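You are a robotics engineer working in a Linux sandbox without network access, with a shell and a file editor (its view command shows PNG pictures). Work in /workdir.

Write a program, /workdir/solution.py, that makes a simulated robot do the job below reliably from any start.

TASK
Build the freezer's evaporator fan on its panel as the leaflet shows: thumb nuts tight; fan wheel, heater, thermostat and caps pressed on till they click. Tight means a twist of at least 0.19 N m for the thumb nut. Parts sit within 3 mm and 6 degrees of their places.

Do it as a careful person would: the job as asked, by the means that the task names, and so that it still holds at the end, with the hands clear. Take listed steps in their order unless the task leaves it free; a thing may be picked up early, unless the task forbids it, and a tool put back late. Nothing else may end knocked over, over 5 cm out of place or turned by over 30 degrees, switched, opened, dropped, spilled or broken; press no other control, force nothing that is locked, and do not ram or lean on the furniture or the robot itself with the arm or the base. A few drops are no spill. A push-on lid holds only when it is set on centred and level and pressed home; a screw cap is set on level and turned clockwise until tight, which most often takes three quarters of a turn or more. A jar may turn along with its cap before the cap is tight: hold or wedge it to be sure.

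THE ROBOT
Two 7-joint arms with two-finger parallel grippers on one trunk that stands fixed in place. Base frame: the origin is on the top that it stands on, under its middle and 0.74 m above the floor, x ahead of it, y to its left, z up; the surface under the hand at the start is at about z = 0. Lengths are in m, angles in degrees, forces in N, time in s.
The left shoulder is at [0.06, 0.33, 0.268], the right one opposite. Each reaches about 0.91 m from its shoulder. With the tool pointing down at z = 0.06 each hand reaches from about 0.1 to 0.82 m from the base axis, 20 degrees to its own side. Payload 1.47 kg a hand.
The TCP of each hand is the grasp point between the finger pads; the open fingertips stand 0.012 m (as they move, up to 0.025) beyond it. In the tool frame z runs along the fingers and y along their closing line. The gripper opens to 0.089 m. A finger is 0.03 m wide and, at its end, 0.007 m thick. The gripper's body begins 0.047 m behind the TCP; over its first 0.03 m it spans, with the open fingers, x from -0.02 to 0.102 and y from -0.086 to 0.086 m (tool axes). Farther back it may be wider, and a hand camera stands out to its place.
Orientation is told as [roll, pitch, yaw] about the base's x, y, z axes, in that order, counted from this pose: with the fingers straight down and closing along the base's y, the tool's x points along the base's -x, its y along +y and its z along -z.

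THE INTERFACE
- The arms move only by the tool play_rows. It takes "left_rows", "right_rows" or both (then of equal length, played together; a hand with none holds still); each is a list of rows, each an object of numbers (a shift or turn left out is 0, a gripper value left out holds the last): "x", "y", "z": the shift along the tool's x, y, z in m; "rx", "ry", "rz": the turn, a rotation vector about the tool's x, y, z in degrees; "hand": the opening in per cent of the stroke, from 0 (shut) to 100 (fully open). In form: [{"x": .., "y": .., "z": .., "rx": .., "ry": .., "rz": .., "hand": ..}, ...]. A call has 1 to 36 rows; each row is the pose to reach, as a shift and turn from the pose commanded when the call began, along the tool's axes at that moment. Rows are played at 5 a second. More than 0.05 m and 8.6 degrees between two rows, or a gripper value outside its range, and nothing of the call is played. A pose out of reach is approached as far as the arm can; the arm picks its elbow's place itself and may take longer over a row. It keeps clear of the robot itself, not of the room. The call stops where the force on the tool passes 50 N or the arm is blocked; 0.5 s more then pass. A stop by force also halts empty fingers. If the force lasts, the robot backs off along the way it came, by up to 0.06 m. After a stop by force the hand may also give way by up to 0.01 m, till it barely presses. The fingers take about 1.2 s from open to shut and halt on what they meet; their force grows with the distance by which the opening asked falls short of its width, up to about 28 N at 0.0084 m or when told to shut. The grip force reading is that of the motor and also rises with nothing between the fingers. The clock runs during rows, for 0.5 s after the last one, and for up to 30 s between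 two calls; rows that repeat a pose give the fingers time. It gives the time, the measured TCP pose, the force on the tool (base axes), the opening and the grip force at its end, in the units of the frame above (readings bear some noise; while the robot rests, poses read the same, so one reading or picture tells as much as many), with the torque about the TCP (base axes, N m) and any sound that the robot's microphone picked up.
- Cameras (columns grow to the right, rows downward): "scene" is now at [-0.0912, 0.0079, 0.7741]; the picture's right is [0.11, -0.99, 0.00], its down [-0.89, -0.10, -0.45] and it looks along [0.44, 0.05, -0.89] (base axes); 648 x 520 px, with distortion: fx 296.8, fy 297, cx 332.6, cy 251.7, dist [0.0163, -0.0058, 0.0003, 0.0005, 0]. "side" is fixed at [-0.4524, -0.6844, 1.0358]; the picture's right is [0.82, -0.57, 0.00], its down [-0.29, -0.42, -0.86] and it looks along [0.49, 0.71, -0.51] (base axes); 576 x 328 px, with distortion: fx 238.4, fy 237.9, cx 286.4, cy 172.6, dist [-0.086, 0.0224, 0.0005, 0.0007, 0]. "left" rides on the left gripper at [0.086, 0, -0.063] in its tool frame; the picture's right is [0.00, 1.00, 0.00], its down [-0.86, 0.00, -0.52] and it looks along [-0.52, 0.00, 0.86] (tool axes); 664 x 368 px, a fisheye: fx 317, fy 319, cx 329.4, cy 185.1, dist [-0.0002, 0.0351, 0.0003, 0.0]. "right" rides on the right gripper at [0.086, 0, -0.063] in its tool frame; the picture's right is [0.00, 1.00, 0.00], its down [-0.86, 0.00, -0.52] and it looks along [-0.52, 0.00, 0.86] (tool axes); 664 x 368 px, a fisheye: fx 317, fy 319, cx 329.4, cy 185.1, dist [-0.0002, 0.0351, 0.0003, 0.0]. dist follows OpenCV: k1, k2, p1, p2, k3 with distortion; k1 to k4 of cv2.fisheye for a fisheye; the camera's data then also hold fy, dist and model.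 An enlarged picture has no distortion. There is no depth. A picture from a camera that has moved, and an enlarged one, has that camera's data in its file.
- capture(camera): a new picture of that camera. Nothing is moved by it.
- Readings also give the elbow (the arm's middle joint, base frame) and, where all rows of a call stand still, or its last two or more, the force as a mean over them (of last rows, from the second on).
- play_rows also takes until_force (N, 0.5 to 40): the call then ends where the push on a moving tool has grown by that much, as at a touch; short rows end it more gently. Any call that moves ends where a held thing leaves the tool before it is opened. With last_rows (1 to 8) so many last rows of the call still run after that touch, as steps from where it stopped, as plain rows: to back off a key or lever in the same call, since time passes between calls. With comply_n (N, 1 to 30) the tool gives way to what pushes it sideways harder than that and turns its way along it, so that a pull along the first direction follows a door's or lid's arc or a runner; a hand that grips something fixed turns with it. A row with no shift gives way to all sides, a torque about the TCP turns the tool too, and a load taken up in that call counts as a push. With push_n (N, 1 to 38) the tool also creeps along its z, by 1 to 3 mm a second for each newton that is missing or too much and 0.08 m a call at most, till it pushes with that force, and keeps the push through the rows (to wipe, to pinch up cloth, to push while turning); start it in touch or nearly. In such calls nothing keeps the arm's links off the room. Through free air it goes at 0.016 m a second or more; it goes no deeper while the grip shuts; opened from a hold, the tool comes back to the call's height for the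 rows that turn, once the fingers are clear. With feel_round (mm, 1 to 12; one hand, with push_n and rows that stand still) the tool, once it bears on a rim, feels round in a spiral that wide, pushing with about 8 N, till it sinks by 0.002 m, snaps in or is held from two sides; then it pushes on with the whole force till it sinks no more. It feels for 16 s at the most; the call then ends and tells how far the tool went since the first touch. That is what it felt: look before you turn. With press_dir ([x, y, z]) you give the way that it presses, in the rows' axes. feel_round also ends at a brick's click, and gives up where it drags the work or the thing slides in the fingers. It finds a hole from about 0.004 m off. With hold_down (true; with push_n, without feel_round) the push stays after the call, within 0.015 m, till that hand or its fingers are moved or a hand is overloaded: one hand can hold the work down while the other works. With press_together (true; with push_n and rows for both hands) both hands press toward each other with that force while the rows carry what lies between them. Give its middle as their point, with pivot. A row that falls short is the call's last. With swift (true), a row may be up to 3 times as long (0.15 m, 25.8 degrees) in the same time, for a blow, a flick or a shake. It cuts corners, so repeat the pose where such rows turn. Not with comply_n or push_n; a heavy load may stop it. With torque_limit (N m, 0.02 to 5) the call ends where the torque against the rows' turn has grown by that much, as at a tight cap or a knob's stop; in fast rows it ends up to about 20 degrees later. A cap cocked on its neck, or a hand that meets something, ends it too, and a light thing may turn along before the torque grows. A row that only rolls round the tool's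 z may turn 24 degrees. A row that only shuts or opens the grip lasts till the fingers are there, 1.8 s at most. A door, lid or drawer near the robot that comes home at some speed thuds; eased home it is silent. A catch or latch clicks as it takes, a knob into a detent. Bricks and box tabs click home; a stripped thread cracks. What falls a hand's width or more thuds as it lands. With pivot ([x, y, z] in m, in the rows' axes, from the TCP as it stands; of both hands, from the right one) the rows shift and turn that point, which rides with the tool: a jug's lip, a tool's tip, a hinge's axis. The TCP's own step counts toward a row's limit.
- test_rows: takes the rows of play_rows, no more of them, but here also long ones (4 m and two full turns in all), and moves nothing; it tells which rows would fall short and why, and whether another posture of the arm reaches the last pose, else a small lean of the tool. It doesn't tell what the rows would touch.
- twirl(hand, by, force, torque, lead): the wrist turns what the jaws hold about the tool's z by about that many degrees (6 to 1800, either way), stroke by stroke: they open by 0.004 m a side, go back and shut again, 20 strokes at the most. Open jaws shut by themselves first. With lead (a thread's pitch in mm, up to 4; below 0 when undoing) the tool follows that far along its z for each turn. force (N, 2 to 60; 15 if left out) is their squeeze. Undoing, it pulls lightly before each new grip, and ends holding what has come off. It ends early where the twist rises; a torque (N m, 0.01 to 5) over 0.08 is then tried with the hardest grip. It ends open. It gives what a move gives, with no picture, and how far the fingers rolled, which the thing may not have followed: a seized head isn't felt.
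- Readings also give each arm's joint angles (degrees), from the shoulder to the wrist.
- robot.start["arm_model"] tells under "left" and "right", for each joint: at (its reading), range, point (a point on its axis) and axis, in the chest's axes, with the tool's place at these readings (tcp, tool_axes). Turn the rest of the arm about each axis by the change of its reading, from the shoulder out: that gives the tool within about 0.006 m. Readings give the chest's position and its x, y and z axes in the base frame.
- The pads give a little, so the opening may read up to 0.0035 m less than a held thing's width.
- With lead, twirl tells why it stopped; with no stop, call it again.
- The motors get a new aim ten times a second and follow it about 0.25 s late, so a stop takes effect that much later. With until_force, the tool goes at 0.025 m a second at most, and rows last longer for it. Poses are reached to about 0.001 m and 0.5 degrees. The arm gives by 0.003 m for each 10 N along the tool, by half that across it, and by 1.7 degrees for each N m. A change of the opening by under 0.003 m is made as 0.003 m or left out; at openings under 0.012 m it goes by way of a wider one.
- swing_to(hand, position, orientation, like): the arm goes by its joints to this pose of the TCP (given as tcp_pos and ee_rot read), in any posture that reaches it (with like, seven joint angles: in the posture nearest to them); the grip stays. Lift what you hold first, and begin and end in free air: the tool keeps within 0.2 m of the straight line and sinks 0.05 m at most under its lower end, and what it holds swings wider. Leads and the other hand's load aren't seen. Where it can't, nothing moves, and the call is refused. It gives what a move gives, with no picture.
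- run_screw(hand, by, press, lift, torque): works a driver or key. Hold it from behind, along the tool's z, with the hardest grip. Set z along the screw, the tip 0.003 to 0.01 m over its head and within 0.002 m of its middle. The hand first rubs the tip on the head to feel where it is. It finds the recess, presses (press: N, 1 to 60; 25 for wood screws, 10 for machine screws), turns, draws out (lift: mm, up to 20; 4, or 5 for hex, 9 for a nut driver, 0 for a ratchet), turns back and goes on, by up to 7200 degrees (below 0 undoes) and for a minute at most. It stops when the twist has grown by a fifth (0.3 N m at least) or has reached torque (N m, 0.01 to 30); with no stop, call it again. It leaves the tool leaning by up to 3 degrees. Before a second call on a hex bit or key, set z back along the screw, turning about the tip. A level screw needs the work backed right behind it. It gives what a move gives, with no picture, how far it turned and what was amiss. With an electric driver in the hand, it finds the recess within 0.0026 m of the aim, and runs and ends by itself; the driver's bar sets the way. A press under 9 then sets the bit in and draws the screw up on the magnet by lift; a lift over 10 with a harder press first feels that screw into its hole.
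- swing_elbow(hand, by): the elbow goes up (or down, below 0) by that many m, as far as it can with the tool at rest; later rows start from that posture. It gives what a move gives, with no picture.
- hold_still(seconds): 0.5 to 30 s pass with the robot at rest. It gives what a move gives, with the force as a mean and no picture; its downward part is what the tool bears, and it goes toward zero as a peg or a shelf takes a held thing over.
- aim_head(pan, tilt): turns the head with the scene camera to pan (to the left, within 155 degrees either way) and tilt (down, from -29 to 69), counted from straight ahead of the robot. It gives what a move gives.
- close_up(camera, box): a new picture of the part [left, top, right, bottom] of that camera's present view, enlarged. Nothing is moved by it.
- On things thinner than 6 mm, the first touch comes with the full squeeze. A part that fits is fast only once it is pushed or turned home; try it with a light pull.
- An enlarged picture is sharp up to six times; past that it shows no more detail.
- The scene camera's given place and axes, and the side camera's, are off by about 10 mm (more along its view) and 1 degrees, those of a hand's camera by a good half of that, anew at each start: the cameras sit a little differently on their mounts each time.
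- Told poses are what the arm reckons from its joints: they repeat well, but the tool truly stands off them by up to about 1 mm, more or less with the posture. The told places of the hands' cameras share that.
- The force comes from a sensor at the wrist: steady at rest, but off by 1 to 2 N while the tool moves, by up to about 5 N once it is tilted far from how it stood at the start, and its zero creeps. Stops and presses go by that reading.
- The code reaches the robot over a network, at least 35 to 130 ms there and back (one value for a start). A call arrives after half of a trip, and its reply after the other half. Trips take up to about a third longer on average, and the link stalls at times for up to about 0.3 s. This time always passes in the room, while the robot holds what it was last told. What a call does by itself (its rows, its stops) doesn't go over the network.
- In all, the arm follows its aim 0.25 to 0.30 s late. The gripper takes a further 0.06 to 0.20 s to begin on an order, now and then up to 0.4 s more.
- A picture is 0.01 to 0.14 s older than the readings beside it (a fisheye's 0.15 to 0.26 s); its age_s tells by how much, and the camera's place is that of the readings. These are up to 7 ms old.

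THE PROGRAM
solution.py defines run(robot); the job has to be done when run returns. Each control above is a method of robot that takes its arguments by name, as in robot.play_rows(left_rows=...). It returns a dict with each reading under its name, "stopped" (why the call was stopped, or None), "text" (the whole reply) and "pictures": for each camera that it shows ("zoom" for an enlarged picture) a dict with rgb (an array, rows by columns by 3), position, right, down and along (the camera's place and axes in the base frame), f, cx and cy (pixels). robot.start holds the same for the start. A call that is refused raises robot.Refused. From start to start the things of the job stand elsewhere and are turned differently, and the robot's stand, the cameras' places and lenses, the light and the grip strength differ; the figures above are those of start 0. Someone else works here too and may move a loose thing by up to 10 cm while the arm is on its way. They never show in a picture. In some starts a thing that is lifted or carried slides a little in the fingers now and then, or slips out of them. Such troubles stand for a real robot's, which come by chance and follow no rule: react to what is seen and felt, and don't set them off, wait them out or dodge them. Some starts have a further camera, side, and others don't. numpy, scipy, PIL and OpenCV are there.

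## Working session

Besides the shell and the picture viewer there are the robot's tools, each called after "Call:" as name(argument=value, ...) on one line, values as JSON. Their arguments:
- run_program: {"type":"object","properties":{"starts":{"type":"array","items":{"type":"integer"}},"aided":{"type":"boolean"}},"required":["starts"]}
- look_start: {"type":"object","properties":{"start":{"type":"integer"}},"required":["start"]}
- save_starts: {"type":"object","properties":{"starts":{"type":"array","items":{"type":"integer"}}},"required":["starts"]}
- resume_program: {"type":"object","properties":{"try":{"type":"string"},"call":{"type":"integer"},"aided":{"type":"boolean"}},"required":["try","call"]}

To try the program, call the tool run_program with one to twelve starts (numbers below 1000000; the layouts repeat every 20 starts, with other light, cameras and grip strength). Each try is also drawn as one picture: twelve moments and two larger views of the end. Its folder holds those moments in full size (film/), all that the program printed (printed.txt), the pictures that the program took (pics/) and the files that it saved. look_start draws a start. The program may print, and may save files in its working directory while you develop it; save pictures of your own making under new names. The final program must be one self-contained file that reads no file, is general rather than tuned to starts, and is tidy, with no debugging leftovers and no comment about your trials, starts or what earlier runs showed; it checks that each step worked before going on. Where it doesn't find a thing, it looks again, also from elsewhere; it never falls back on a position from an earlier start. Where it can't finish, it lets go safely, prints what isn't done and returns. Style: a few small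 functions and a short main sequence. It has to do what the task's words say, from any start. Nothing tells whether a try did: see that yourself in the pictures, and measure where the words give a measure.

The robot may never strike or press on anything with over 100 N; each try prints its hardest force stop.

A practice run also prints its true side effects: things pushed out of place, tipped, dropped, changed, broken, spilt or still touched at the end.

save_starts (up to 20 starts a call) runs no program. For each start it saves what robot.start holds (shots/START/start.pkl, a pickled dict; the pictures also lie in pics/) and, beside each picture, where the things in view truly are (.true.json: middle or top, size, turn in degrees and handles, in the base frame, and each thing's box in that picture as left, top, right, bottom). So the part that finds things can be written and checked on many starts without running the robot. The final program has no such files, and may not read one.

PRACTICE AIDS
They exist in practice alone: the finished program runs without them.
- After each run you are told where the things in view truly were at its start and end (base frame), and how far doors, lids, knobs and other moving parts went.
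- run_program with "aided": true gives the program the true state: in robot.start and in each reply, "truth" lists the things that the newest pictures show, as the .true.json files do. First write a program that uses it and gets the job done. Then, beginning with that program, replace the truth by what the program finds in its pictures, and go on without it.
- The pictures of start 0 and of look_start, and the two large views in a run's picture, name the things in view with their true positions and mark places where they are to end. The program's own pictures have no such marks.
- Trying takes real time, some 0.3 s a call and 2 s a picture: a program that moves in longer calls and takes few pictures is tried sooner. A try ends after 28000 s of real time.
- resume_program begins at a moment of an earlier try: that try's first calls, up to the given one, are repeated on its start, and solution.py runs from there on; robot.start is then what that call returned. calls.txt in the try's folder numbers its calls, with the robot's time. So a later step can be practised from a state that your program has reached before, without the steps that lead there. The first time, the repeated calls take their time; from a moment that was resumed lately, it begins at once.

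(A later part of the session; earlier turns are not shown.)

```bash
cd /workdir && cat src/g_main.py; cat dev/e9.py dev/e11.py dev/lib.py dev/mk.sh dev/lg.sh dev/res.py; cp -r src dev/src_v9; cp dev/final_v8.py solution.py
```

```text
# ---------------------------------------------------------------- the job

def park(hand):
    if not hand.parked:
        withdraw(hand)
        hand.parked = hover(hand, 240, 520 * hand.side, 300)


def call_up(hands, hand):
    """Gets the other arm out of this one's way."""
    park(next(other for other in hands if other is not hand))
    return hand


def get_ready(hands, bench):
    left, right = hands
    find_panel(call_up(hands, right), bench)
    for hand in (right, left):
        calibrate(call_up(hands, hand), bench)
        x, y, yaw = next(place for place in LOOKOUTS if place[1] * hand.side > 0)
        hover(hand, x, y, CARRY, yaw)
        survey(hand, bench)


def locate(hands, bench, part):
    """The loose part of this kind that is easiest to get at; looks round till one is known."""
    def rank(thing):
        return not thing.urgent, 30 * len(bench.failures(thing)) + awkwardness(bench, thing, replace(thing.part, shifts=(0,)))

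    for _ in range(2):
        for x, y, yaw in sorted(LOOKOUTS, key=lambda place: hands[place[1] < 100].parked):
            if not bench.known(part) and hover(call_up(hands, hands[y < 100]), x, y, CARRY, yaw):
                survey(hands[y < 100], bench)
        if bench.known(part):
            return min(bench.known(part), key=rank)
        bench.upset.add(part.name)
    raise Trouble(f"no {part.name} was found")


def clear(hand, bench):
    """Gets the hand up and empty."""
    for _ in range(3):
        try:
            withdraw(hand)
            return hand.part and put_down(hand, bench)
        except Setback:
            pass


def attempt(hand, bench, step, thing):
    """One go at a step: with a loose thing or, without one, at a part that may be on its seat already."""
    try:
        if not thing:
            finish(hand, bench, step, visit(hand, bench, step))
        elif thing.part is step.part:
            make_room(hand, bench, thing)
            take(hand, bench, thing)
            finish(hand, bench, step, put_on(hand, bench, step))
        else:
            stand_up(hand, bench, thing, step.part)
    except Setback as setback:
        print(f"{step.part.name}: {setback}")
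        bench.upset.add(step.part.name)
        bench.failed += [replace(thing)] if thing else []
        clear(hand, bench)
        lost_over_seat = thing and apart(hand.pose, overhead(bench.panel @ step.seat)) < 60   # the seat is visited first
        if step.part in bench.missing() and not lost_over_seat:
            survey(hand, bench)


def do_step(hands, bench, step):
    done, taken = len(bench.done), len(bench.taken)
    for go in range(1, 16):
        thing, seat = locate(hands, bench, step.part), bench.panel @ step.seat
        nearer, farther = sorted(hands, key=lambda hand: max(hand.reach(thing.pose), hand.reach(seat) * (thing.part is step.part)))
        hand = call_up(hands, nearer if go % 4 else farther)
        attempt(hand, bench, step, thing)
        if hand.part:
            break
        if len(bench.done) == done and len(bench.taken) > taken and step.part in bench.missing():
            attempt(call_up(hands, min(hands, key=lambda hand: hand.reach(seat))), bench, step, None)
        if len(bench.done) > done:
            return
    raise Trouble(f"the {step.part.name} could not be put on")


def run(robot):
    hands, bench = [Hand(robot, "left"), Hand(robot, "right")], Bench()
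    try:
        get_ready(hands, bench)
        for step in STEPS:
            do_step(hands, bench, step)
        print("The fan is built.")
    except (Trouble, robot.Refused) as trouble:
        print(f"Stopped: {trouble}. Not put on:", ", ".join(step.part.name for step in STEPS[len(bench.done):]))
    for hand in hands:
        clear(hand, bench)
        park(hand)

_run, _ready, _step, _seated, _print, _loose, _slide = run, get_ready, do_step, measure_seated, print, fit_loose, slide_on
def print(*a, **k):
    if "file" not in k: say("PRINT", *a); a = (f"[{DBG['calls']}]",) + a
    _print(*a, **k)
def get_ready(hands, bench):
    if STATE: return load_state(STATE, bench, hands)
    DBG["fits"] = False; _ready(hands, bench); DBG["fits"] = True
    say("mounts", [as_vector(h.mount @ inverse(MOUNT)) for h in hands], as_vector(bench.panel), [p.name for p in bench.missing()])
def do_step(hands, bench, step):
    k = [i for i, s in enumerate(STEPS) if s is step][0]
    if k < len(bench.done) or k >= LAST: return
    say("=====", k, step.part.name); keep(k); _step(hands, bench, step)
def measure_seated(hand, bench, step, seat, *a):
    off = _seated(hand, bench, step, seat, *a)
    if off is None: return say("SEATED", step.part.name, "none")
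    c = (inverse(bench.panel @ seat) @ hand.pose)[:3, :3]
    say("SEATED", step.part.name, as_vector(off), "tool", c.T @ off[:3, 3]); return off
def slide_on(hand, bench, step, seat):
    try: _slide(hand, bench, step, seat)
    finally: hand.part and say("HEIGHT", step.part.name, round(height(hand, bench) - seat[2, 3], 2))
_sightings = sightings
def sightings(view, bench, part, tiles):
    seen = list(_sightings(view, bench, part, tiles))
    if seen: say("SEEN", part.name, "lean", part.lean, "period", part.period, *[f"{s:.2f}@{np.round(t.pose[:3, 3])}" for s, t in seen[:6]])
    return seen
_arrive = arrive
def arrive(hand, goals, gap, solids, *a):
    k = _arrive(hand, goals, gap, solids, *a); say("CROWD", round(crowding(goals[k], gap, solids))); return k
LAST = 20
def run(robot):
    try: _run(Spy(robot))
    except Exception as e:
        import traceback; say("CRASH", traceback.format_exc()); _print("CRASH", repr(e)[:150])
    finally: _flush(); say("END", f"cpu {time.process_time():.0f}")

# practice only: lets parts fall at random moments of the carry
RNG = np.random.default_rng()
DROPS = {}
def plan_drops():
    ks = [k for k in range(20) if RNG.random() < CHANCE.get(STEPS[k].part.name, SMALL)]
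    DROPS.update({k: str(RNG.choice(["path", "over", "high", "low"], p=MOMENTS)) for k in ks}); _print("DROPS", DROPS); say("DROPS", DROPS)
CHANCE, SMALL, MOMENTS = {"motor": .2, "strap": .25, "fan wheel": .3, "heater": .3, "guard": 1}, .1, [.45, .25, .2, .1]
def let_fall(hand, bench, when):
    k = len(bench.done)
    if DROPS.get(k) != when: return
    del DROPS[k]; part, hand.part = hand.part, None; bench.upset.add(part.name)
    say("DROP", k, part.name, when, as_vector(inverse(bench.panel) @ hand.pose @ hand.held)); hand.open(part.width + 3)
    hand.robot.hold_still(seconds=0.5); hand.part = part; hand.grip(part); keep(f"{k}d")
_arr, _mh = arrive_over_seat, measure_held
def arrive_over_seat(hand, bench, step):
    start = hand.pose; seat = _arr(hand, bench, step)
    if hand.part:
        if DROPS.get(len(bench.done)) == "path":
            T = hand.aim.copy(); f = RNG.uniform(0.05, 0.55); T[:2, 3] += f * (start - T)[:2, 3]; back = hand.aim; hand.move(T)
            let_fall(hand, bench, "path"); hand.move(back)
        let_fall(hand, bench, "over")
    return seat
def measure_held(hand, bench):
    step = STEPS[len(bench.done)]; above = height(hand, bench) - max(step.entry, step.shaft)
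    if hand.part is step.part and above < 35: let_fall(hand, bench, "high" if above > 15 else "low")
    return _mh(hand, bench)
_ready2 = get_ready
def get_ready(hands, bench):
    _ready2(hands, bench)
    if not STATE or REPLAN: plan_drops()
REPLAN = False
_listen, _survey = Hand.listen, survey
def listen(self, reply):
    t = reply.get("truth")
    if t: DBG["truth"] = t["things"] if isinstance(t, dict) else t
    return _listen(self, reply)
Hand.listen = listen
def survey(hand, bench):
    _survey(hand, bench); k = len(bench.done)
    if k < 20 and STEPS[k].part.name in bench.upset:
        say("TRUTH", [{a: b for a, b in t.items() if a in ("centre", "yaw", "tilt")} for t in DBG.get("truth", []) if STEPS[k].part.name.split()[-1] in str(t.get("name", ""))])
import glob,pickle,os
for _f in sorted(glob.glob('/workdir/src/[a-z]_*.py')): exec(compile(open(_f).read(),_f,'exec'))
np.set_printoptions(precision=2,suppress=True,linewidth=200)
def told(p):
    T=np.eye(4); T[:3,:3]=Rotation.from_matrix(np.c_[p['right'],p['down'],p['along']]).as_matrix(); T[:3,3]=np.array(p['position'])*1000; return T
def toolpose(st,h):
    T=np.eye(4); T[:3,:3]=Rotation.from_euler('xyz',st[h+'_ee_rot'],degrees=True).as_matrix()@np.diag([-1.,1,-1]); T[:3,3]=np.array(st[h+'_tcp_pos'])*1000; return T
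def draw(view,items,up=2,step=1.5,img=None):
    im=cv2.resize(view.rgb[...,::-1].astype(np.uint8),None,fx=up,fy=up,interpolation=cv2.INTER_CUBIC) if img is None else img
    for k,(s,T) in enumerate(items):
        P,px,n=view.edges(s,T,step,[it for j,it in enumerate(items) if j!=k])
        if not len(P): continue
        off,st=view.nearest_edges(px,n,2.5)
        for p,o,t in zip(px,off,st):
            cv2.circle(im,tuple(np.round(((p+.5)*up-.5)*16).astype(int)),12,(0,255,0) if t>0 and abs(o)<1.3 else (0,0,255),-1,cv2.LINE_AA,4)
    return im
def mont(out,ims,cols):
    ims=list(ims)
    while len(ims)%cols: ims.append(np.zeros_like(ims[0]))
    cv2.imwrite(out,np.vstack([np.hstack(ims[r:r+cols]) for r in range(0,len(ims),cols)]))
def refine(model,th,free,V,Ts,slack,reaches=(3,2,1.5,1,.7,.5,.4,.4),others=lambda i:(),shared=False,stepmm=1.5,thprior=3.):
    """joint fit of model numbers and poses"""
    th=dict(th); Ts=[T.copy() for T in Ts]; T0=[T.copy() for T in Ts]; nf=len(free); nv=1 if shared else len(V)
    for reach in reaches:
        H=np.zeros((nf+6*nv,)*2); g=np.zeros(nf+6*nv); S=model(th); Sd=[model({**th,k:th[k]+1e-4}) for k in free]; hits=[]
        for i,(v,T) in enumerate(zip(V,Ts)):
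            eye=moved(inverse(T),v.camera[:3,3]); P,Dn=S.edges(eye,stepmm)
            ok=~S.hides(P,eye,-.2); ok[ok]=v.shows(moved(T,P[ok]),others(i))
            X=moved(T,P[ok]); px,dep=v.project(X); al=unit(v.project(X+.1*Dn[ok]@T[:3,:3].T)[0]-px); n=np.c_[-al[:,1],al[:,0]]
            span=max(2.5,reach*v.lens[0,0]/np.median(dep)); off,st=v.nearest_edges(px,n,span)
            pull=np.array([((v.project(X+.01*a)[0]-px)*n).sum(1)/.01 for a in np.eye(3)]).T
            J=np.zeros((len(X),nf+6*nv)); o=nf+(0 if shared else 6*i)
            J[:,o:o+6]=np.c_[pull,np.radians(np.cross(X-T[:3,3],pull))]
            for k,s in enumerate(Sd):
                P2=s.edges(eye,stepmm)[0]
                if len(P2)==len(P): J[:,k]=(((P2-P)[ok]@T[:3,:3].T)*pull).sum(1)/1e-4
            w=np.minimum(st/8,1)/(1+(off/(.35*span))**2)/(.6*span)**2
            H+=J.T@(J*w[:,None]); g+=J.T@(w*off); hits.append(((st>0)&(abs(off)<1.3)).mean())
        H[:nf,:nf]+=np.eye(nf)/thprior**2
        for i in range(nv):
            o=nf+6*i; pr=np.diag(1/np.square(np.array(slack,float))); H[o:o+6,o:o+6]+=pr
            g[o:o+6]-=pr@np.r_[Ts[i][:3,3]-T0[i][:3,3],as_vector(Ts[i]@inverse(T0[i]))[3:]]
        d=np.linalg.solve(H,g)
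        for k,key in enumerate(free): th[key]+=d[k]
        for i in range(len(V)):
            o=nf+(0 if shared else 6*i); F=pose(Ts[i][:3,3]); Ts[i]=F@pose(d[o:o+3],d[o+3:o+6])@inverse(F)@Ts[i]
    sd=np.sqrt(np.diag(np.linalg.inv(H)))
    print(', '.join(f'{k}={th[k]:.2f}({s:.2f})' for k,s in zip(free,sd))); print('hits',np.round(hits,2))
    return th,Ts
_dbg=open('/workdir/dev/debug.py').read(); exec(_dbg[_dbg.index('def _unpack'):_dbg.index('def dump_state')])
def load(f):
    d=pickle.load(open(f,'rb')); L=d['lens']; st=d['state']
    b=Bench(); vars(b).update(_unpack(st['bench'])); hs=[_unpack(h) for h in st['hands']]
    h=min(hs,key=lambda h:apart(h['aim'],d['tool']))
    gap=max(d['gap'],h['part'].width) if h['part'] else d['gap']
    v=View(dict(rgb=cv2.imdecode(d['png'],1)[...,::-1],f=L[0,0],cx=L[0,2],cy=L[1,2]),d['camera'],[(Shape(bulk=gripper(gap)[:10]),d['tool'])])
    v.tool,v.bench,v.hand,v.file,v.gap=d['tool'],b,h,f,d['gap']
    v.held=[(h['part'].shape,d['tool']@h['held'])] if h['part'] else []
    return v
def logged(runs,pat):
    import re
    out=[]
    for r in runs:
        for l in open(f'/workdir/runs/{r}/log.txt'):
            m=re.match(r'\[(\d+) \d+s\]\s+fit (%s) ([\d.]+)/(\d+) \[(.*?)\]'%pat,l)
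            if m and os.path.exists(f'/workdir/runs/{r}/v{int(m[1]):04d}.pkl'):
                x=np.array(m[5].split(),float); out.append((f'/workdir/runs/{r}/v{int(m[1]):04d}.pkl',pose(x[:3],x[3:]),float(m[3])))
    return out
cd /workdir; cat src/[a-z]_*.py dev/debug.py "$@" > solution.py
#!/bin/sh
# lg.sh run from to : compact log between call numbers
awk -v a=$2 -v b=$3 '{n=substr($1,2)+0; if(n>=a&&n<=b) print}' /workdir/runs/$1/log.txt | sed 's/  */ /g; s/play_rows //; s/ [0-9]*s\]/]/; s/\[ /[/g; s/{.until_force.: \([0-9]*\)}/uf\1/; s/stopped in row \([0-9]*\) ([a-z]* hand):/r\1/; s/PANEL_DETAILS/P/; s/left //; s/right //' | cut -c1-${4:-150}
import sys,pickle,base64,zlib,subprocess
f,*exp=sys.argv[1:]
s=pickle.load(open(f,'rb')); s=s.get('state',s)
subprocess.run(['sh','dev/mk.sh',*exp])
open('solution.py','a').write('\nSTATE = pickle.loads(zlib.decompress(base64.b64decode(%r)))\n'%base64.b64encode(zlib.compress(pickle.dumps(s))))
print('call',s['calls'],'done',s['done'])
```

```bash
cd /workdir && cat dev/debug.py; for s in 1 2; do echo == $s; grep -n "DROP\|PRINT\|TRUTH" runs/043_start$s/log.txt | cut -c1-220 | head -40; done
```

```text
# ================================================================ development hooks
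import re, pickle, base64, zlib, os
np.set_printoptions(precision=2, suppress=True, linewidth=220)
DBG = {"n": 0, "calls": 0, "pics": True, "last": None, "items": [], "t": 0}
_LOG = open("log.txt", "w", buffering=1)
def say(*a): print(f"[{DBG['calls']} {DBG['t']:.0f}s]", *a, file=_LOG)
def _name(shape):
    for k, v in globals().items():
        if v is shape or (isinstance(v, Part) and v.shape is shape): return k
    return "?"
def _flush():
    v = DBG["last"]
    if v is None or not DBG["pics"]: return
    im = np.ascontiguousarray(v.rgb[..., ::-1].astype(np.uint8)); raw = im.copy()
    for shape, T, others, share in DBG["items"]:
        P, px, n = v.edges(shape, T, 5 * apart(v.camera, T) / v.lens[0, 0], others)
        if not len(P): continue
        off, st = v.nearest_edges(px, n, 2.5)
        for p, o, t in zip(px, off, st):
            cv2.circle(im, tuple(np.round(p * 16).astype(int)), 14, ((0, 255, 0) if share > .45 else (255, 200, 0)) if t > 0 and abs(o) < 1.3 else (0, 0, 255), -1, cv2.LINE_AA, 4)
    cv2.putText(im, v.tag, (5, 18), 0, .6, (0, 255, 255), 2)
    cv2.imwrite(f"v{v.tag}.jpg", im, [1, 88])
    pickle.dump(dict(png=cv2.imencode(".jpg", raw, [1, 97])[1], lens=v.lens, camera=v.camera, tool=v.tool, gap=v.gap, state=v.state), open(f"v{v.tag}.pkl", "wb"))
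    DBG["last"], DBG["items"] = None, []
_look, _fit = Hand.look, fit
def look(self, *a, **k):
    _flush(); v = _look(self, *a, **k); DBG["n"] += 1
    v.tag, v.tool, v.gap, v.state = f"{DBG['calls']:04d}", self.pose, self.gap, dump_state(); DBG["last"] = v; return v
Hand.look = look
def fit(views, shape, start, slack, reach=3.0, others=(), frame=None, give=0.01):
    f = _fit(views, shape, start, slack, reach, others, frame, give)
    if views[-1] is DBG["last"]:
        DBG["items"] = [i for i in DBG["items"] if not (apart(i[1], f.pose) < 12 and (i[0] is shape or i[0] is PANEL))] + [(shape, f.pose, list(others), f.share)]
    if DBG.get("fits", True) and shape is PANEL_DETAILS:
        (_name(shape) in ("PANEL_DETAILS",) or apart(views[-1].camera, start) < 215) and say("   fit", _name(shape), f"{f.share:.2f}/{f.count}", as_vector(f.pose), "d", np.r_[f.pose[:3, 3] - start[:3, 3], as_vector(f.pose @ inverse(start))[3:]])
    return f
_fit_part = fit_part
def fit_part(views, part, starts, *a, **k):
    f = DBG['lastfit'] = _fit_part(views, part, starts, *a, **k); start = starts[len(starts) // 2 if len(starts) > 20 else 0]
    if views[-1] is DBG["last"]: DBG["items"] = [i for i in DBG["items"] if not (apart(i[1], f.pose) < 15 and i[0] is part.shape)] + [(part.shape, f.pose, list(a[2]), f.share)]
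    if DBG.get("fits", True) and apart(views[-1].camera, start) < 215:
        say("   fit", part.name + "~" * (_name(part.shape) == "?"), f"{f.share:.2f}/{f.count}", as_vector(f.pose), "d", np.r_[f.pose[:3, 3] - start[:3, 3], as_vector(f.pose @ inverse(start))[3:]])
    return f
def _pack(v):
    if isinstance(v, Fit): return ("FIT", list(v))
    if isinstance(v, Part):
        if _name(v.shape) != "?": return ("PART", _name(v.shape))
        return ("VARIANT", ("NUT" if v.name == NUT.name else _name(v.shape.shape), int(v.shape.T[2, 2] < -.5), dict(centre=v.centre, width=v.width, shifts=v.shifts, turns=v.turns, tips=v.tips, lean=v.lean)))
    if isinstance(v, Thing): return ("THING", _pack(vars(v)))
    if isinstance(v, Step): return ("STEP", [i for i, s in enumerate(STEPS) if s is v][0])
    if isinstance(v, list): return [_pack(x) for x in v]
    if isinstance(v, dict): return {k: _pack(x) for k, x in v.items() if k not in ("robot", "reply", "other")}
    return v
def _unpack(v):
    if isinstance(v, tuple) and len(v) == 2 and isinstance(v[0], str) and v[0] == "VARIANT": return replace(toppled(globals()[v[1][0]])[v[1][1]], **v[1][2])
    if isinstance(v, tuple) and len(v) == 2 and isinstance(v[0], str):
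        return Fit(*v[1][:3]) if v[0] == "FIT" else globals()[v[1]] if v[0] == "PART" else STEPS[v[1]] if v[0] == "STEP" else Thing(**{k: x for k, x in _unpack(v[1]).items() if k != 'tries'})
    if isinstance(v, list): return [_unpack(x) for x in v]
    if isinstance(v, dict): return {k: _unpack(x) for k, x in v.items()}
    return v
def dump_state():
    if "bench" not in DBG: return None
    return dict(bench=_pack(vars(DBG["bench"])), hands=[_pack(vars(h)) for h in DBG["hands"]], calls=DBG["calls"], done=len(DBG["bench"].done))
def load_state(s, b, hs):
    vars(b).update(_unpack(s["bench"]))
    for h, d in zip(hs, s["hands"]): vars(h).update(_unpack(d))
    DBG["calls"] = s["calls"]
def keep(name): pickle.dump(dump_state(), open(f"s_{name}.pkl", "wb"))
STATE = None
_hinit, _binit = Hand.__init__, Bench.__init__
def hinit(self, *a):
    _hinit(self, *a); DBG.setdefault("hands", []).append(self)
def binit(self, *a):
    _binit(self, *a); DBG["bench"] = self
Hand.__init__, Bench.__init__ = hinit, binit
class Spy:
    def __init__(s, r): s.r, s.start, s.Refused = r, r.start, r.Refused
    def __getattr__(s, k):
        f = getattr(s.r, k)
        def g(**a):
            DBG["calls"] += 1
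            try: r = f(**a)
            except s.r.Refused as e:
                say("REFUSED", k, {x: y for x, y in a.items() if "rows" not in x and x != "like"}, str(e)[:200]); raise
            DBG["t"] = r.get("time", DBG["t"])
            h = a.get("hand") or ("left" if "left_rows" in a else "right")
            extra = [l.split("; the commanded")[0].replace("the force on the tool changed by as much as was asked", "TOUCH") for l in r["text"].split("\n") if not re.match(r"(time|left_|right_|chest|head|left joints|right joints)", l)]
            if k == "test_rows":
                if "short" in r["text"]: say("test", r["text"][:200])
            elif k not in ("close_up", "capture") and (DBG.get("moves", True) or extra):
                say(k, h, {x: y for x, y in a.items() if "rows" not in x and x not in ("like", "hand", "position", "orientation")} or "", np.array(r[h + "_tcp_pos"]) * 1000, r[h + "_ee_rot"], "F", r[h + "_contact_force"], "gap", round(r[h + "_finger_gap"] * 1000, 1),
                    np.round(r[h + "_joint angles"]).astype(int) if k == "swing_to" else "", *extra)
            return r
        return g
== 1
26:[24 85s] DROPS {7: 'low', 9: 'path', 15: 'high'}
319:[296 671s] DROP 7 thumb nut low [ 46.17   0.04  93.21   0.29   0.22 169.9 ]
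324:[300 676s] PRINT thumb nut: the part slipped out of the fingers
411:[377 971s] DROP 9 thermostat path [ 123.95 -179.72  211.94   -0.26    0.05  100.08]
416:[381 976s] PRINT thermostat: the part slipped out of the fingers
417:[382 976s] TRUTH []
428:[390 998s] PRINT thermostat: the part is not on its seat
430:[392 1002s] TRUTH []
432:[394 1008s] TRUTH []
434:[396 1012s] TRUTH []
436:[398 1017s] TRUTH []
438:[400 1022s] TRUTH []
440:[402 1026s] TRUTH []
443:[405 1036s] TRUTH []
445:[407 1042s] TRUTH []
447:[409 1049s] TRUTH []
449:[411 1056s] TRUTH []
451:[413 1062s] TRUTH []
454:[415 1068s] TRUTH []
458:[419 1080s] TRUTH []
459:[419 1080s] PRINT thermostat: things no longer lie as they did
460:[420 1080s] TRUTH []
470:[427 1098s] PRINT thermostat: the part is not on its seat
472:[429 1103s] TRUTH []
474:[431 1109s] TRUTH []
476:[433 1114s] TRUTH []
478:[435 1118s] TRUTH []
480:[437 1123s] TRUTH []
482:[439 1129s] TRUTH []
485:[442 1137s] TRUTH []
487:[444 1144s] TRUTH []
489:[446 1151s] TRUTH []
491:[448 1157s] TRUTH []
493:[450 1163s] TRUTH []
496:[452 1170s] TRUTH []
500:[456 1181s] TRUTH []
501:[456 1181s] PRINT thermostat: things no longer lie as they did
502:[457 1181s] TRUTH []
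512:[464 1199s] PRINT thermostat: the part is not on its seat
514:[466 1204s] TRUTH []
== 2
27:[24 85s] DROPS {5: 'over', 7: 'path', 11: 'path', 15: 'path'}
220:[205 346s] DROP 5 strap over [  -0.06    0.39  217.78   -0.05    0.14 -179.95]
225:[209 351s] PRINT strap: the part slipped out of the fingers
317:[292 636s] DROP 7 thumb nut path [  26.9   -92.26  217.71   -0.17    0.03 -159.81]
322:[296 642s] PRINT thumb nut: the part slipped out of the fingers
323:[297 642s] TRUTH [{'centre': [0.332, 0.046, 0.084], 'yaw': 173.0, 'tilt': 0}, {'centre': [0.256, 0.107, 0.024], 'yaw': -135.0, 'tilt': 90}]
333:[304 656s] PRINT thumb nut: the part is not on its seat
335:[306 664s] TRUTH [{'centre': [0.332, 0.046, 0.084], 'yaw': 173.0, 'tilt': 0}, {'centre': [0.256, 0.107, 0.024], 'yaw': -135.0, 'tilt': 90}]
337:[308 669s] TRUTH [{'centre': [0.332, 0.046, 0.084], 'yaw': 173.0, 'tilt': 0}, {'centre': [0.256, 0.107, 0.024], 'yaw': -135.0, 'tilt': 90}]
339:[310 674s] TRUTH [{'centre': [0.332, 0.046, 0.084], 'yaw': 173.0, 'tilt': 0}, {'centre': [0.256, 0.107, 0.024], 'yaw': -135.0, 'tilt': 90}]
341:[312 678s] TRUTH [{'centre': [0.332, 0.046, 0.084], 'yaw': 173.0, 'tilt': 0}, {'centre': [0.256, 0.107, 0.024], 'yaw': -135.0, 'tilt': 90}]
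343:[314 685s] TRUTH [{'centre': [0.332, 0.046, 0.084], 'yaw': 173.0, 'tilt': 0}, {'centre': [0.256, 0.107, 0.024], 'yaw': -135.0, 'tilt': 90}]
345:[316 691s] TRUTH [{'centre': [0.332, 0.046, 0.084], 'yaw': 173.0, 'tilt': 0}, {'centre': [0.256, 0.107, 0.024], 'yaw': -135.0, 'tilt': 90}]
348:[319 700s] TRUTH [{'centre': [0.332, 0.046, 0.084], 'yaw': 173.0, 'tilt': 0}, {'centre': [0.256, 0.107, 0.024], 'yaw': -135.0, 'tilt': 90}]
350:[321 705s] TRUTH [{'centre': [0.332, 0.046, 0.084], 'yaw': 173.0, 'tilt': 0}, {'centre': [0.256, 0.107, 0.024], 'yaw': -135.0, 'tilt': 90}]
352:[323 710s] TRUTH [{'centre': [0.332, 0.046, 0.084], 'yaw': 173.0, 'tilt': 0}, {'centre': [0.256, 0.107, 0.024], 'yaw': -135.0, 'tilt': 90}]
354:[325 716s] TRUTH [{'centre': [0.332, 0.046, 0.084], 'yaw': 173.0, 'tilt': 0}, {'centre': [0.256, 0.107, 0.024], 'yaw': -135.0, 'tilt': 90}]
356:[327 722s] TRUTH [{'centre': [0.332, 0.046, 0.084], 'yaw': 173.0, 'tilt': 0}, {'centre': [0.256, 0.107, 0.024], 'yaw': -135.0, 'tilt': 90}]
359:[329 728s] TRUTH [{'centre': [0.332, 0.046, 0.084], 'yaw': 173.0, 'tilt': 0}, {'centre': [0.256, 0.107, 0.024], 'yaw': -135.0, 'tilt': 90}]
363:[333 740s] TRUTH [{'centre': [0.332, 0.046, 0.084], 'yaw': 173.0, 'tilt': 0}, {'centre': [0.256, 0.107, 0.024], 'yaw': -135.0, 'tilt': 90}]
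391:[350 776s] TRUTH [{'centre': [0.332, 0.046, 0.084], 'yaw': 173.0, 'tilt': 0}, {'centre': [0.374, 0.376, 0.016], 'yaw': -41.0, 'tilt': 90}]
394:[353 783s] TRUTH [{'centre': [0.332, 0.046, 0.084], 'yaw': 173.0, 'tilt': 0}, {'centre': [0.374, 0.376, 0.016], 'yaw': -41.0, 'tilt': 90}]
430:[380 832s] TRUTH [{'centre': [0.332, 0.046, 0.084], 'yaw': 173.0, 'tilt': 0}, {'centre': [0.366, 0.366, 0.011], 'yaw': 26.0, 'tilt': 0}]
432:[381 840s] PRINT thumb nut: the arm can't get there
435:[384 851s] TRUTH [{'centre': [0.332, 0.046, 0.084], 'yaw': 173.0, 'tilt': 0}, {'centre': [0.366, 0.366, 0.011], 'yaw': 26.0, 'tilt': 0}]
632:[553 1257s] DROP 11 grommet path [ -36.31   35.01  219.32    0.02   -0.29 -130.14]
641:[561 1271s] PRINT grommet: the part slipped out of the fingers
661:[576 1298s] PRINT grommet: the part is not on its seat
664:[578 1304s] TRUTH [{'centre': [0.466, 0.075, 0.007], 'yaw': -48.0, 'tilt': 90}, {'centre': [0.319, -0.397, 0.01], 'yaw': -119.0, 'tilt': 0}, {'centre': [0.374, -0.338, 0.01], 'yaw': -23.0, 'tilt': 0}, {'centre': [0.2
668:[582 1316s] TRUTH [{'centre': [0.466, 0.075, 0.007], 'yaw': -48.0, 'tilt': 90}, {'centre': [0.319, -0.397, 0.01], 'yaw': -119.0, 'tilt': 0}, {'centre': [0.374, -0.338, 0.01], 'yaw': -23.0, 'tilt': 0}, {'centre': [0.2
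711:[614 1359s] TRUTH [{'centre': [0.466, 0.075, 0.007], 'yaw': -48.0, 'tilt': 90}, {'centre': [0.319, -0.397, 0.01], 'yaw': -119.0, 'tilt': 0}, {'centre': [0.338, 0.113, 0.122], 'yaw': 85.0, 'tilt': 0}, {'centre': [0.27
721:[618 1365s] PRINT grommet: the fingers did not get to the part
724:[620 1366s] TRUTH [{'centre': [0.466, 0.075, 0.007], 'yaw': -48.0, 'tilt': 90}, {'centre': [0.319, -0.397, 0.01], 'yaw': -119.0, 'tilt': 0}, {'centre': [0.338, 0.113, 0.122], 'yaw': 85.0, 'tilt': 0}, {'centre': [0.27
733:[629 1387s] TRUTH [{'centre': [0.466, 0.075, 0.007], 'yaw': -48.0, 'tilt': 90}, {'centre': [0.319, -0.397, 0.01], 'yaw': -119.0, 'tilt': 0}, {'centre': [0.338, 0.113, 0.122], 'yaw': 85.0, 'tilt': 0}, {'centre': [0.27
782:[666 1439s] TRUTH [{'centre': [0.466, 0.075, 0.007], 'yaw': -48.0, 'tilt': 90}, {'centre': [0.319, -0.397, 0.01], 'yaw': -119.0, 'tilt': 0}, {'centre': [0.338, 0.113, 0.122], 'yaw': 85.0, 'tilt': 0}, {'centre': [0.36
793:[670 1445s] PRINT grommet: the fingers did not get to the part
795:[672 1447s] TRUTH [{'centre': [0.466, 0.075, 0.007], 'yaw': -48.0, 'tilt': 90}, {'centre': [0.319, -0.397, 0.01], 'yaw': -119.0, 'tilt': 0}, {'centre': [0.337, 0.111, 0.122], 'yaw': 85.0, 'tilt': 0}, {'centre': [0.35
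799:[676 1460s] TRUTH [{'centre': [0.466, 0.075, 0.007], 'yaw': -48.0, 'tilt': 90}, {'centre': [0.319, -0.397, 0.01], 'yaw': -119.0, 'tilt': 0}, {'centre': [0.337, 0.111, 0.122], 'yaw': 85.0, 'tilt': 0}, {'centre': [0.35
838:[706 1498s] TRUTH [{'centre': [0.466, 0.075, 0.007], 'yaw': -48.0, 'tilt': 90}, {'centre': [0.212, 0.09, 0.122], 'yaw': 97.0, 'tilt': 0}, {'centre': [0.337, 0.111, 0.122], 'yaw': 85.0, 'tilt': 0}, {'centre': [0.355, 
840:[708 1502s] TRUTH [{'centre': [0.466, 0.075, 0.007], 'yaw': -48.0, 'tilt': 90}, {'centre': [0.212, 0.09, 0.122], 'yaw': 97.0, 'tilt': 0}, {'centre': [0.337, 0.111, 0.122], 'yaw': 85.0, 'tilt': 0}, {'centre': [0.355, 
```

```bash
cd /workdir && sh dev/lg.sh 043_start2 706 900 170 | grep -v "fit P " | cut -c1-190 | grep -n "PRINT\|SEATED\|DROP\|=====\|TRUTH\|SEEN\|force\|CROWD" | head -70; grep TRUTH runs/043_start2/log.txt | tail -5; ls runs/043_start2 | grep -v "^v0" 
```

```text
1:[706] TRUTH [{'centre': [0.466, 0.075, 0.007], 'yaw': -48.0, 'tilt': 90}, {'centre': [0.212, 0.09, 0.122], 'yaw': 97.0, 'tilt': 0}, {'centre': [0.337, 0.111, 0.122], 'yaw
3:[708] TRUTH [{'centre': [0.466, 0.075, 0.007], 'yaw': -48.0, 'tilt': 90}, {'centre': [0.212, 0.09, 0.122], 'yaw': 97.0, 'tilt': 0}, {'centre': [0.337, 0.111, 0.122], 'yaw
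5:[710] TRUTH [{'centre': [0.466, 0.075, 0.007], 'yaw': -48.0, 'tilt': 90}, {'centre': [0.212, 0.09, 0.122], 'yaw': 97.0, 'tilt': 0}, {'centre': [0.337, 0.111, 0.122], 'yaw
7:[712] TRUTH [{'centre': [0.466, 0.075, 0.007], 'yaw': -48.0, 'tilt': 90}, {'centre': [0.212, 0.09, 0.122], 'yaw': 97.0, 'tilt': 0}, {'centre': [0.337, 0.111, 0.122], 'yaw
9:[714] TRUTH [{'centre': [0.466, 0.075, 0.007], 'yaw': -48.0, 'tilt': 90}, {'centre': [0.212, 0.09, 0.122], 'yaw': 97.0, 'tilt': 0}, {'centre': [0.337, 0.111, 0.122], 'yaw
11:[716] SEEN grommet lean -20 period 180 0.53@[463. 71. 4.]
12:[716] TRUTH [{'centre': [0.466, 0.075, 0.007], 'yaw': -48.0, 'tilt': 90}, {'centre': [0.212, 0.09, 0.122], 'yaw': 97.0, 'tilt': 0}, {'centre': [0.337, 0.111, 0.122], 'yaw
15:[719] CROWD 8
16:[720] TRUTH [{'centre': [0.466, 0.075, 0.007], 'yaw': -48.0, 'tilt': 90}, {'centre': [0.212, 0.09, 0.122], 'yaw': 97.0, 'tilt': 0}, {'centre': [0.337, 0.111, 0.122], 'yaw
26:[723] SEEN grommet lean -20 period 180 0.67@[466. 75. -1.]
34:[731] CROWD 0
41:[738] SEEN grommet lean -20 period 180 0.70@[375. 377. 4.] 0.64@[375. 379. 4.]
42:[738] TRUTH [{'centre': [0.375, 0.377, 0.011], 'yaw': 78.0, 'tilt': 90}, {'centre': [0.212, 0.09, 0.122], 'yaw': 97.0, 'tilt': 0}, {'centre': [0.337, 0.111, 0.122], 'yaw'
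44:[740] CROWD 0
45:[741] TRUTH [{'centre': [0.375, 0.377, 0.011], 'yaw': 78.0, 'tilt': 90}, {'centre': [0.212, 0.09, 0.122], 'yaw': 97.0, 'tilt': 0}, {'centre': [0.337, 0.111, 0.122], 'yaw'
53:[744] SEEN grommet lean -20 period 180 0.97@[375. 377. 4.]
60:[751] CROWD 261
67:[758] SEEN grommet lean 0 period 0 0.94@[377. 386. 4.]
68:[758] TRUTH [{'centre': [0.377, 0.385, 0.01], 'yaw': -79.0, 'tilt': 180}, {'centre': [0.212, 0.09, 0.122], 'yaw': 97.0, 'tilt': 0}, {'centre': [0.337, 0.111, 0.122], 'yaw
70:[760] CROWD 0
71:[761] TRUTH [{'centre': [0.377, 0.385, 0.01], 'yaw': -79.0, 'tilt': 180}, {'centre': [0.212, 0.09, 0.122], 'yaw': 97.0, 'tilt': 0}, {'centre': [0.337, 0.111, 0.122], 'yaw
79:[764] SEEN grommet lean 0 period 0 1.00@[377. 385. 4.]
82:[764] SEEN grommet lean -20 period 180 0.53@[380. 387. 4.]
89:[771] CROWD 10
104:[788] SEATED grommet [-0.12 0.47 -0.09 0.04 -0.03 0. ] tool [0.25 -0.42 0.09]
106:[789] ===== 15 guard
109:[792] CROWD 0
119:[804] CROWD 0
121:[805] DROP 15 guard path [-41.36 135.37 213.55 0.28 0.05 179.92]
126:[809] PRINT guard: the part slipped out of the fingers
127:[810] SEEN guard lean 0 period 90 0.80@[350. -89. 14.]
128:[810] TRUTH [{'centre': [0.35, -0.089, 0.021], 'yaw': -79.0, 'tilt': 1}]
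130:[812] CROWD 0
131:[813] TRUTH [{'centre': [0.35, -0.089, 0.021], 'yaw': -79.0, 'tilt': 1}]
144:[824] CROWD 0
159:[843] SEATED guard [0.49 0.72 -0.04 -0.27 0.16 0.08] tool [0.85 -0.17 0.04]
161:[844] ===== 16 cap
169:[852] CROWD 0
184:[868] CROWD 18
199:[885] SEATED cap [0.07 0.01 -0.26 0.13 0.11 -0. ] tool [-0.04 0.05 0.26]
201:[886] ===== 17 cap
203:[888] CROWD 0
213:[899] CROWD 19
[741 1563s] TRUTH [{'centre': [0.375, 0.377, 0.011], 'yaw': 78.0, 'tilt': 90}, {'centre': [0.212, 0.09, 0.122], 'yaw': 97.0, 'tilt': 0}, {'centre': [0.337, 0.111, 0.122], 'yaw': 85.0, 'tilt': 0}, {'centre': [0.355, -0.019, 0.145], 'yaw': 88.0, 'tilt': 64}]
[758 1592s] TRUTH [{'centre': [0.377, 0.385, 0.01], 'yaw': -79.0, 'tilt': 180}, {'centre': [0.212, 0.09, 0.122], 'yaw': 97.0, 'tilt': 0}, {'centre': [0.337, 0.111, 0.122], 'yaw': 85.0, 'tilt': 0}, {'centre': [0.355, -0.019, 0.145], 'yaw': 88.0, 'tilt': 64}]
[761 1598s] TRUTH [{'centre': [0.377, 0.385, 0.01], 'yaw': -79.0, 'tilt': 180}, {'centre': [0.212, 0.09, 0.122], 'yaw': 97.0, 'tilt': 0}, {'centre': [0.337, 0.111, 0.122], 'yaw': 85.0, 'tilt': 0}, {'centre': [0.355, -0.019, 0.145], 'yaw': 88.0, 'tilt': 64}]
[810 1663s] TRUTH [{'centre': [0.35, -0.089, 0.021], 'yaw': -79.0, 'tilt': 1}]
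[813 1672s] TRUTH [{'centre': [0.35, -0.089, 0.021], 'yaw': -79.0, 'tilt': 1}]
calls.txt
film
film.png
log.txt
pics
printed.txt
s_0.pkl
s_1.pkl
s_10.pkl
s_11.pkl
s_11d.pkl
s_12.pkl
s_13.pkl
s_14.pkl
s_15.pkl
s_16.pkl
s_17.pkl
s_18.pkl
s_19.pkl
s_2.pkl
s_3.pkl
s_4.pkl
s_5.pkl
s_6.pkl
s_7.pkl
s_8.pkl
s_9.pkl
solution.py
```

```bash
cd /workdir && sh dev/lg.sh 043_start1 374 425 170 | head -70
```

```text
[374] [373.2 -339.7 245.4] [0.0, 0.0, 90.1] F [-0.2, -0.2, -0.4] gap 22.6 
[375] swing_to [372.1 109. 245. ] [0.1, 1.5, -156.9] F [0.0, -0.3, -0.5] gap 22.6 [56 12 -2 100 -1 67 32]
[376] CROWD 36
[377] [372.5 -105.2 245.7] [0.1, 1.5, -156.9] F [0.0, 0.2, -0.5] gap 22.6 
[377] DROP 9 thermostat path [123.95 -179.72 211.94 -0.26 0.05 100.08]
[378] [372.5 -105.2 245.7] [0.1, 1.5, -156.9] F [0.1, -0.1, -0.3] gap 26.5 heard: thud
[379] hold_still {'seconds': 0.5} [372.5 -105.2 245.6] [0.1, 1.5, -156.9] F [0.0, 0.1, -0.3] gap 26.5 
[380] [372.5 -105.2 245.6] [0.1, 1.5, -156.9] F [-0.1, 0.0, -0.2] gap 0.0 
[381] [372.5 -105.2 245.6] [0.1, 1.5, -156.9] F [0.0, -0.1, -0.3] gap 28.9 
[381] PRINT thermostat: the part slipped out of the fingers
[382] TRUTH []
[383] swing_to [240. -519.6 300.3] [0.2, 0.0, -179.8] F [-0.2, -0.2, 0.0] gap 28.9 [-48 -44 1 142 0 82 -47]
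[384] [239.9 519.6 299.7] [0.2, -0.1, 179.8] F [0.6, -0.3, 0.0] gap 32.0 
[385] swing_to [372.2 109.4 245.1] [-0.2, 0.1, -167.1] F [0.6, -0.2, 0.0] gap 32.0 [33 -17 2 132 0 66 48]
[386] CROWD 23
[387] fit P 0.83/416 [210.86 41.65 0.06 0.05 0.17 13.13] d [0.58 0.03 0.84 -0.05 -0.16 0.04]
[388] uf5 [370.1 109.5 71.7] [-0.2, 0.0, -167.0] F [0.6, -0.5, 0.0] gap 32.0 
[389] fit P 0.83/219 [210.96 41.88 0.02 -0.09 0.06 13.29] d [0.1 0.23 -0.04 -0.12 -0.12 0.16]
[390] fit thermostat 0.16/269 [369.91 110.22 13.09 -0.09 -0.14 -166.71] d [-0.6 -0.18 0.33 -0.01 -0. 0. ]
[390] fit thermostat 0.24/192 [370.59 109.7 12.83 -22.22 -4.03 -165.18] d [0.08 -0.69 0.07 -4.41 14.75 0.11]
[390] SEATED thermostat none
[390] PRINT thermostat: the part is not on its seat
[391] [370.7 109.9 245.2] [-0.1, 0.0, -167.1] F [0.6, -0.5, -0.1] gap 32.0 
[392] TRUTH []
[393] swing_to [329.9 329.9 244.6] [-0.1, 0.1, 89.9] F [0.6, -0.4, 0.1] gap 32.0 [1 -42 -1 150 -1 72 -90]
[394] TRUTH []
[395] swing_to [329.7 460.2 245.3] [-0.1, 0.2, 89.9] F [0.5, -0.3, 0.0] gap 32.0 [-24 -35 -2 145 -1 70 -115]
[396] TRUTH []
[397] swing_to [329.9 199.8 245. ] [0.0, 0.0, 89.9] F [0.5, -0.4, 0.2] gap 32.0 [26 -35 0 145 0 70 -64]
[398] TRUTH []
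[399] swing_to [420.3 330.1 244.7] [0.2, -0.2, -179.9] F [0.5, -0.4, 0.0] gap 32.0 [0 -22 0 136 0 66 0]
[400] TRUTH []
[401] swing_to [299.8 419.7 244.6] [-0.1, -0.1, -89.8] F [0.6, -0.6, 0.0] gap 32.0 [-21 -45 1 151 0 74 69]
[402] TRUTH []
[403] swing_to [239.7 520.3 300. ] [0.1, 0.3, 179.9] F [0.5, -0.5, 0.0] gap 32.0 [-48 -44 1 142 1 82 -48]
[404] swing_to [330.7 -230.2 245.2] [-0.2, -0.1, -90.0] F [0.0, -0.4, -0.2] gap 28.9 [21 -37 0 147 0 71 -70]
[405] TRUTH []
[406] swing_to [330.4 -110.1 245.4] [-0.2, -0.2, -89.9] F [0.0, 0.0, 0.1] gap 28.9 [39 -24 0 137 0 67 -51]
[407] TRUTH []
[408] swing_to [329.9 -360.3 244.7] [-0.2, -0.1, -90.0] F [0.0, 0.6, -0.2] gap 28.9 [-5 -41 -1 149 -1 72 -96]
[409] TRUTH []
[410] swing_to [420.9 -259.6 244.9] [-0.1, -0.1, 180.0] F [-0.5, -0.4, 0.1] gap 28.9 [11 -20 0 134 0 66 11]
[411] TRUTH []
[412] swing_to [300.2 -329.5 244.8] [0.1, 0.0, 90.1] F [-0.1, 0.1, -0.2] gap 28.9 [-2 -49 1 153 1 76 89]
[413] TRUTH []
[414] swing_to [330.5 58.8 245.5] [0.1, 0.0, 90.1] F [-0.3, 0.0, 0.0] gap 28.9 [53 0 2 114 0 66 145]
[415] SEEN thermostat lean -20 period 360 0.54@[388. 299. 4.]
[415] TRUTH []
[416] swing_to [240.2 -520.6 300. ] [0.2, 0.1, 179.8] F [-0.3, 0.0, -0.2] gap 28.9 [-48 -44 1 142 0 82 -47]
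[417] swing_to [387.7 298.6 244.3] [-0.1, 0.1, 174.1] F [0.5, -0.3, -0.1] gap 32.0 [5 -28 0 141 0 67 0]
[418] CROWD 273
[419] TRUTH []
[419] PRINT thermostat: things no longer lie as they did
[420] TRUTH []
[421] [387.6 299.1 244.4] [0.0, 0.1, 174.1] F [0.5, -0.2, 0.1] gap 32.0 
[422] swing_to [370.3 109.8 245.1] [0.2, 0.0, -166.8] F [0.6, -0.4, 0.0] gap 32.0 [34 -18 1 132 1 65 48]
[423] CROWD 23
[424] fit P 0.83/414 [210.33 42.06 -0.17 0.14 0.19 13.09] d [0.51 0.01 0.68 -0.04 -0.17 0.03]
[425] uf5 [370.4 109.8 71.8] [-0.3, 0.0, -166.7] F [0.5, -0.4, 0.2] gap 32.0 
```

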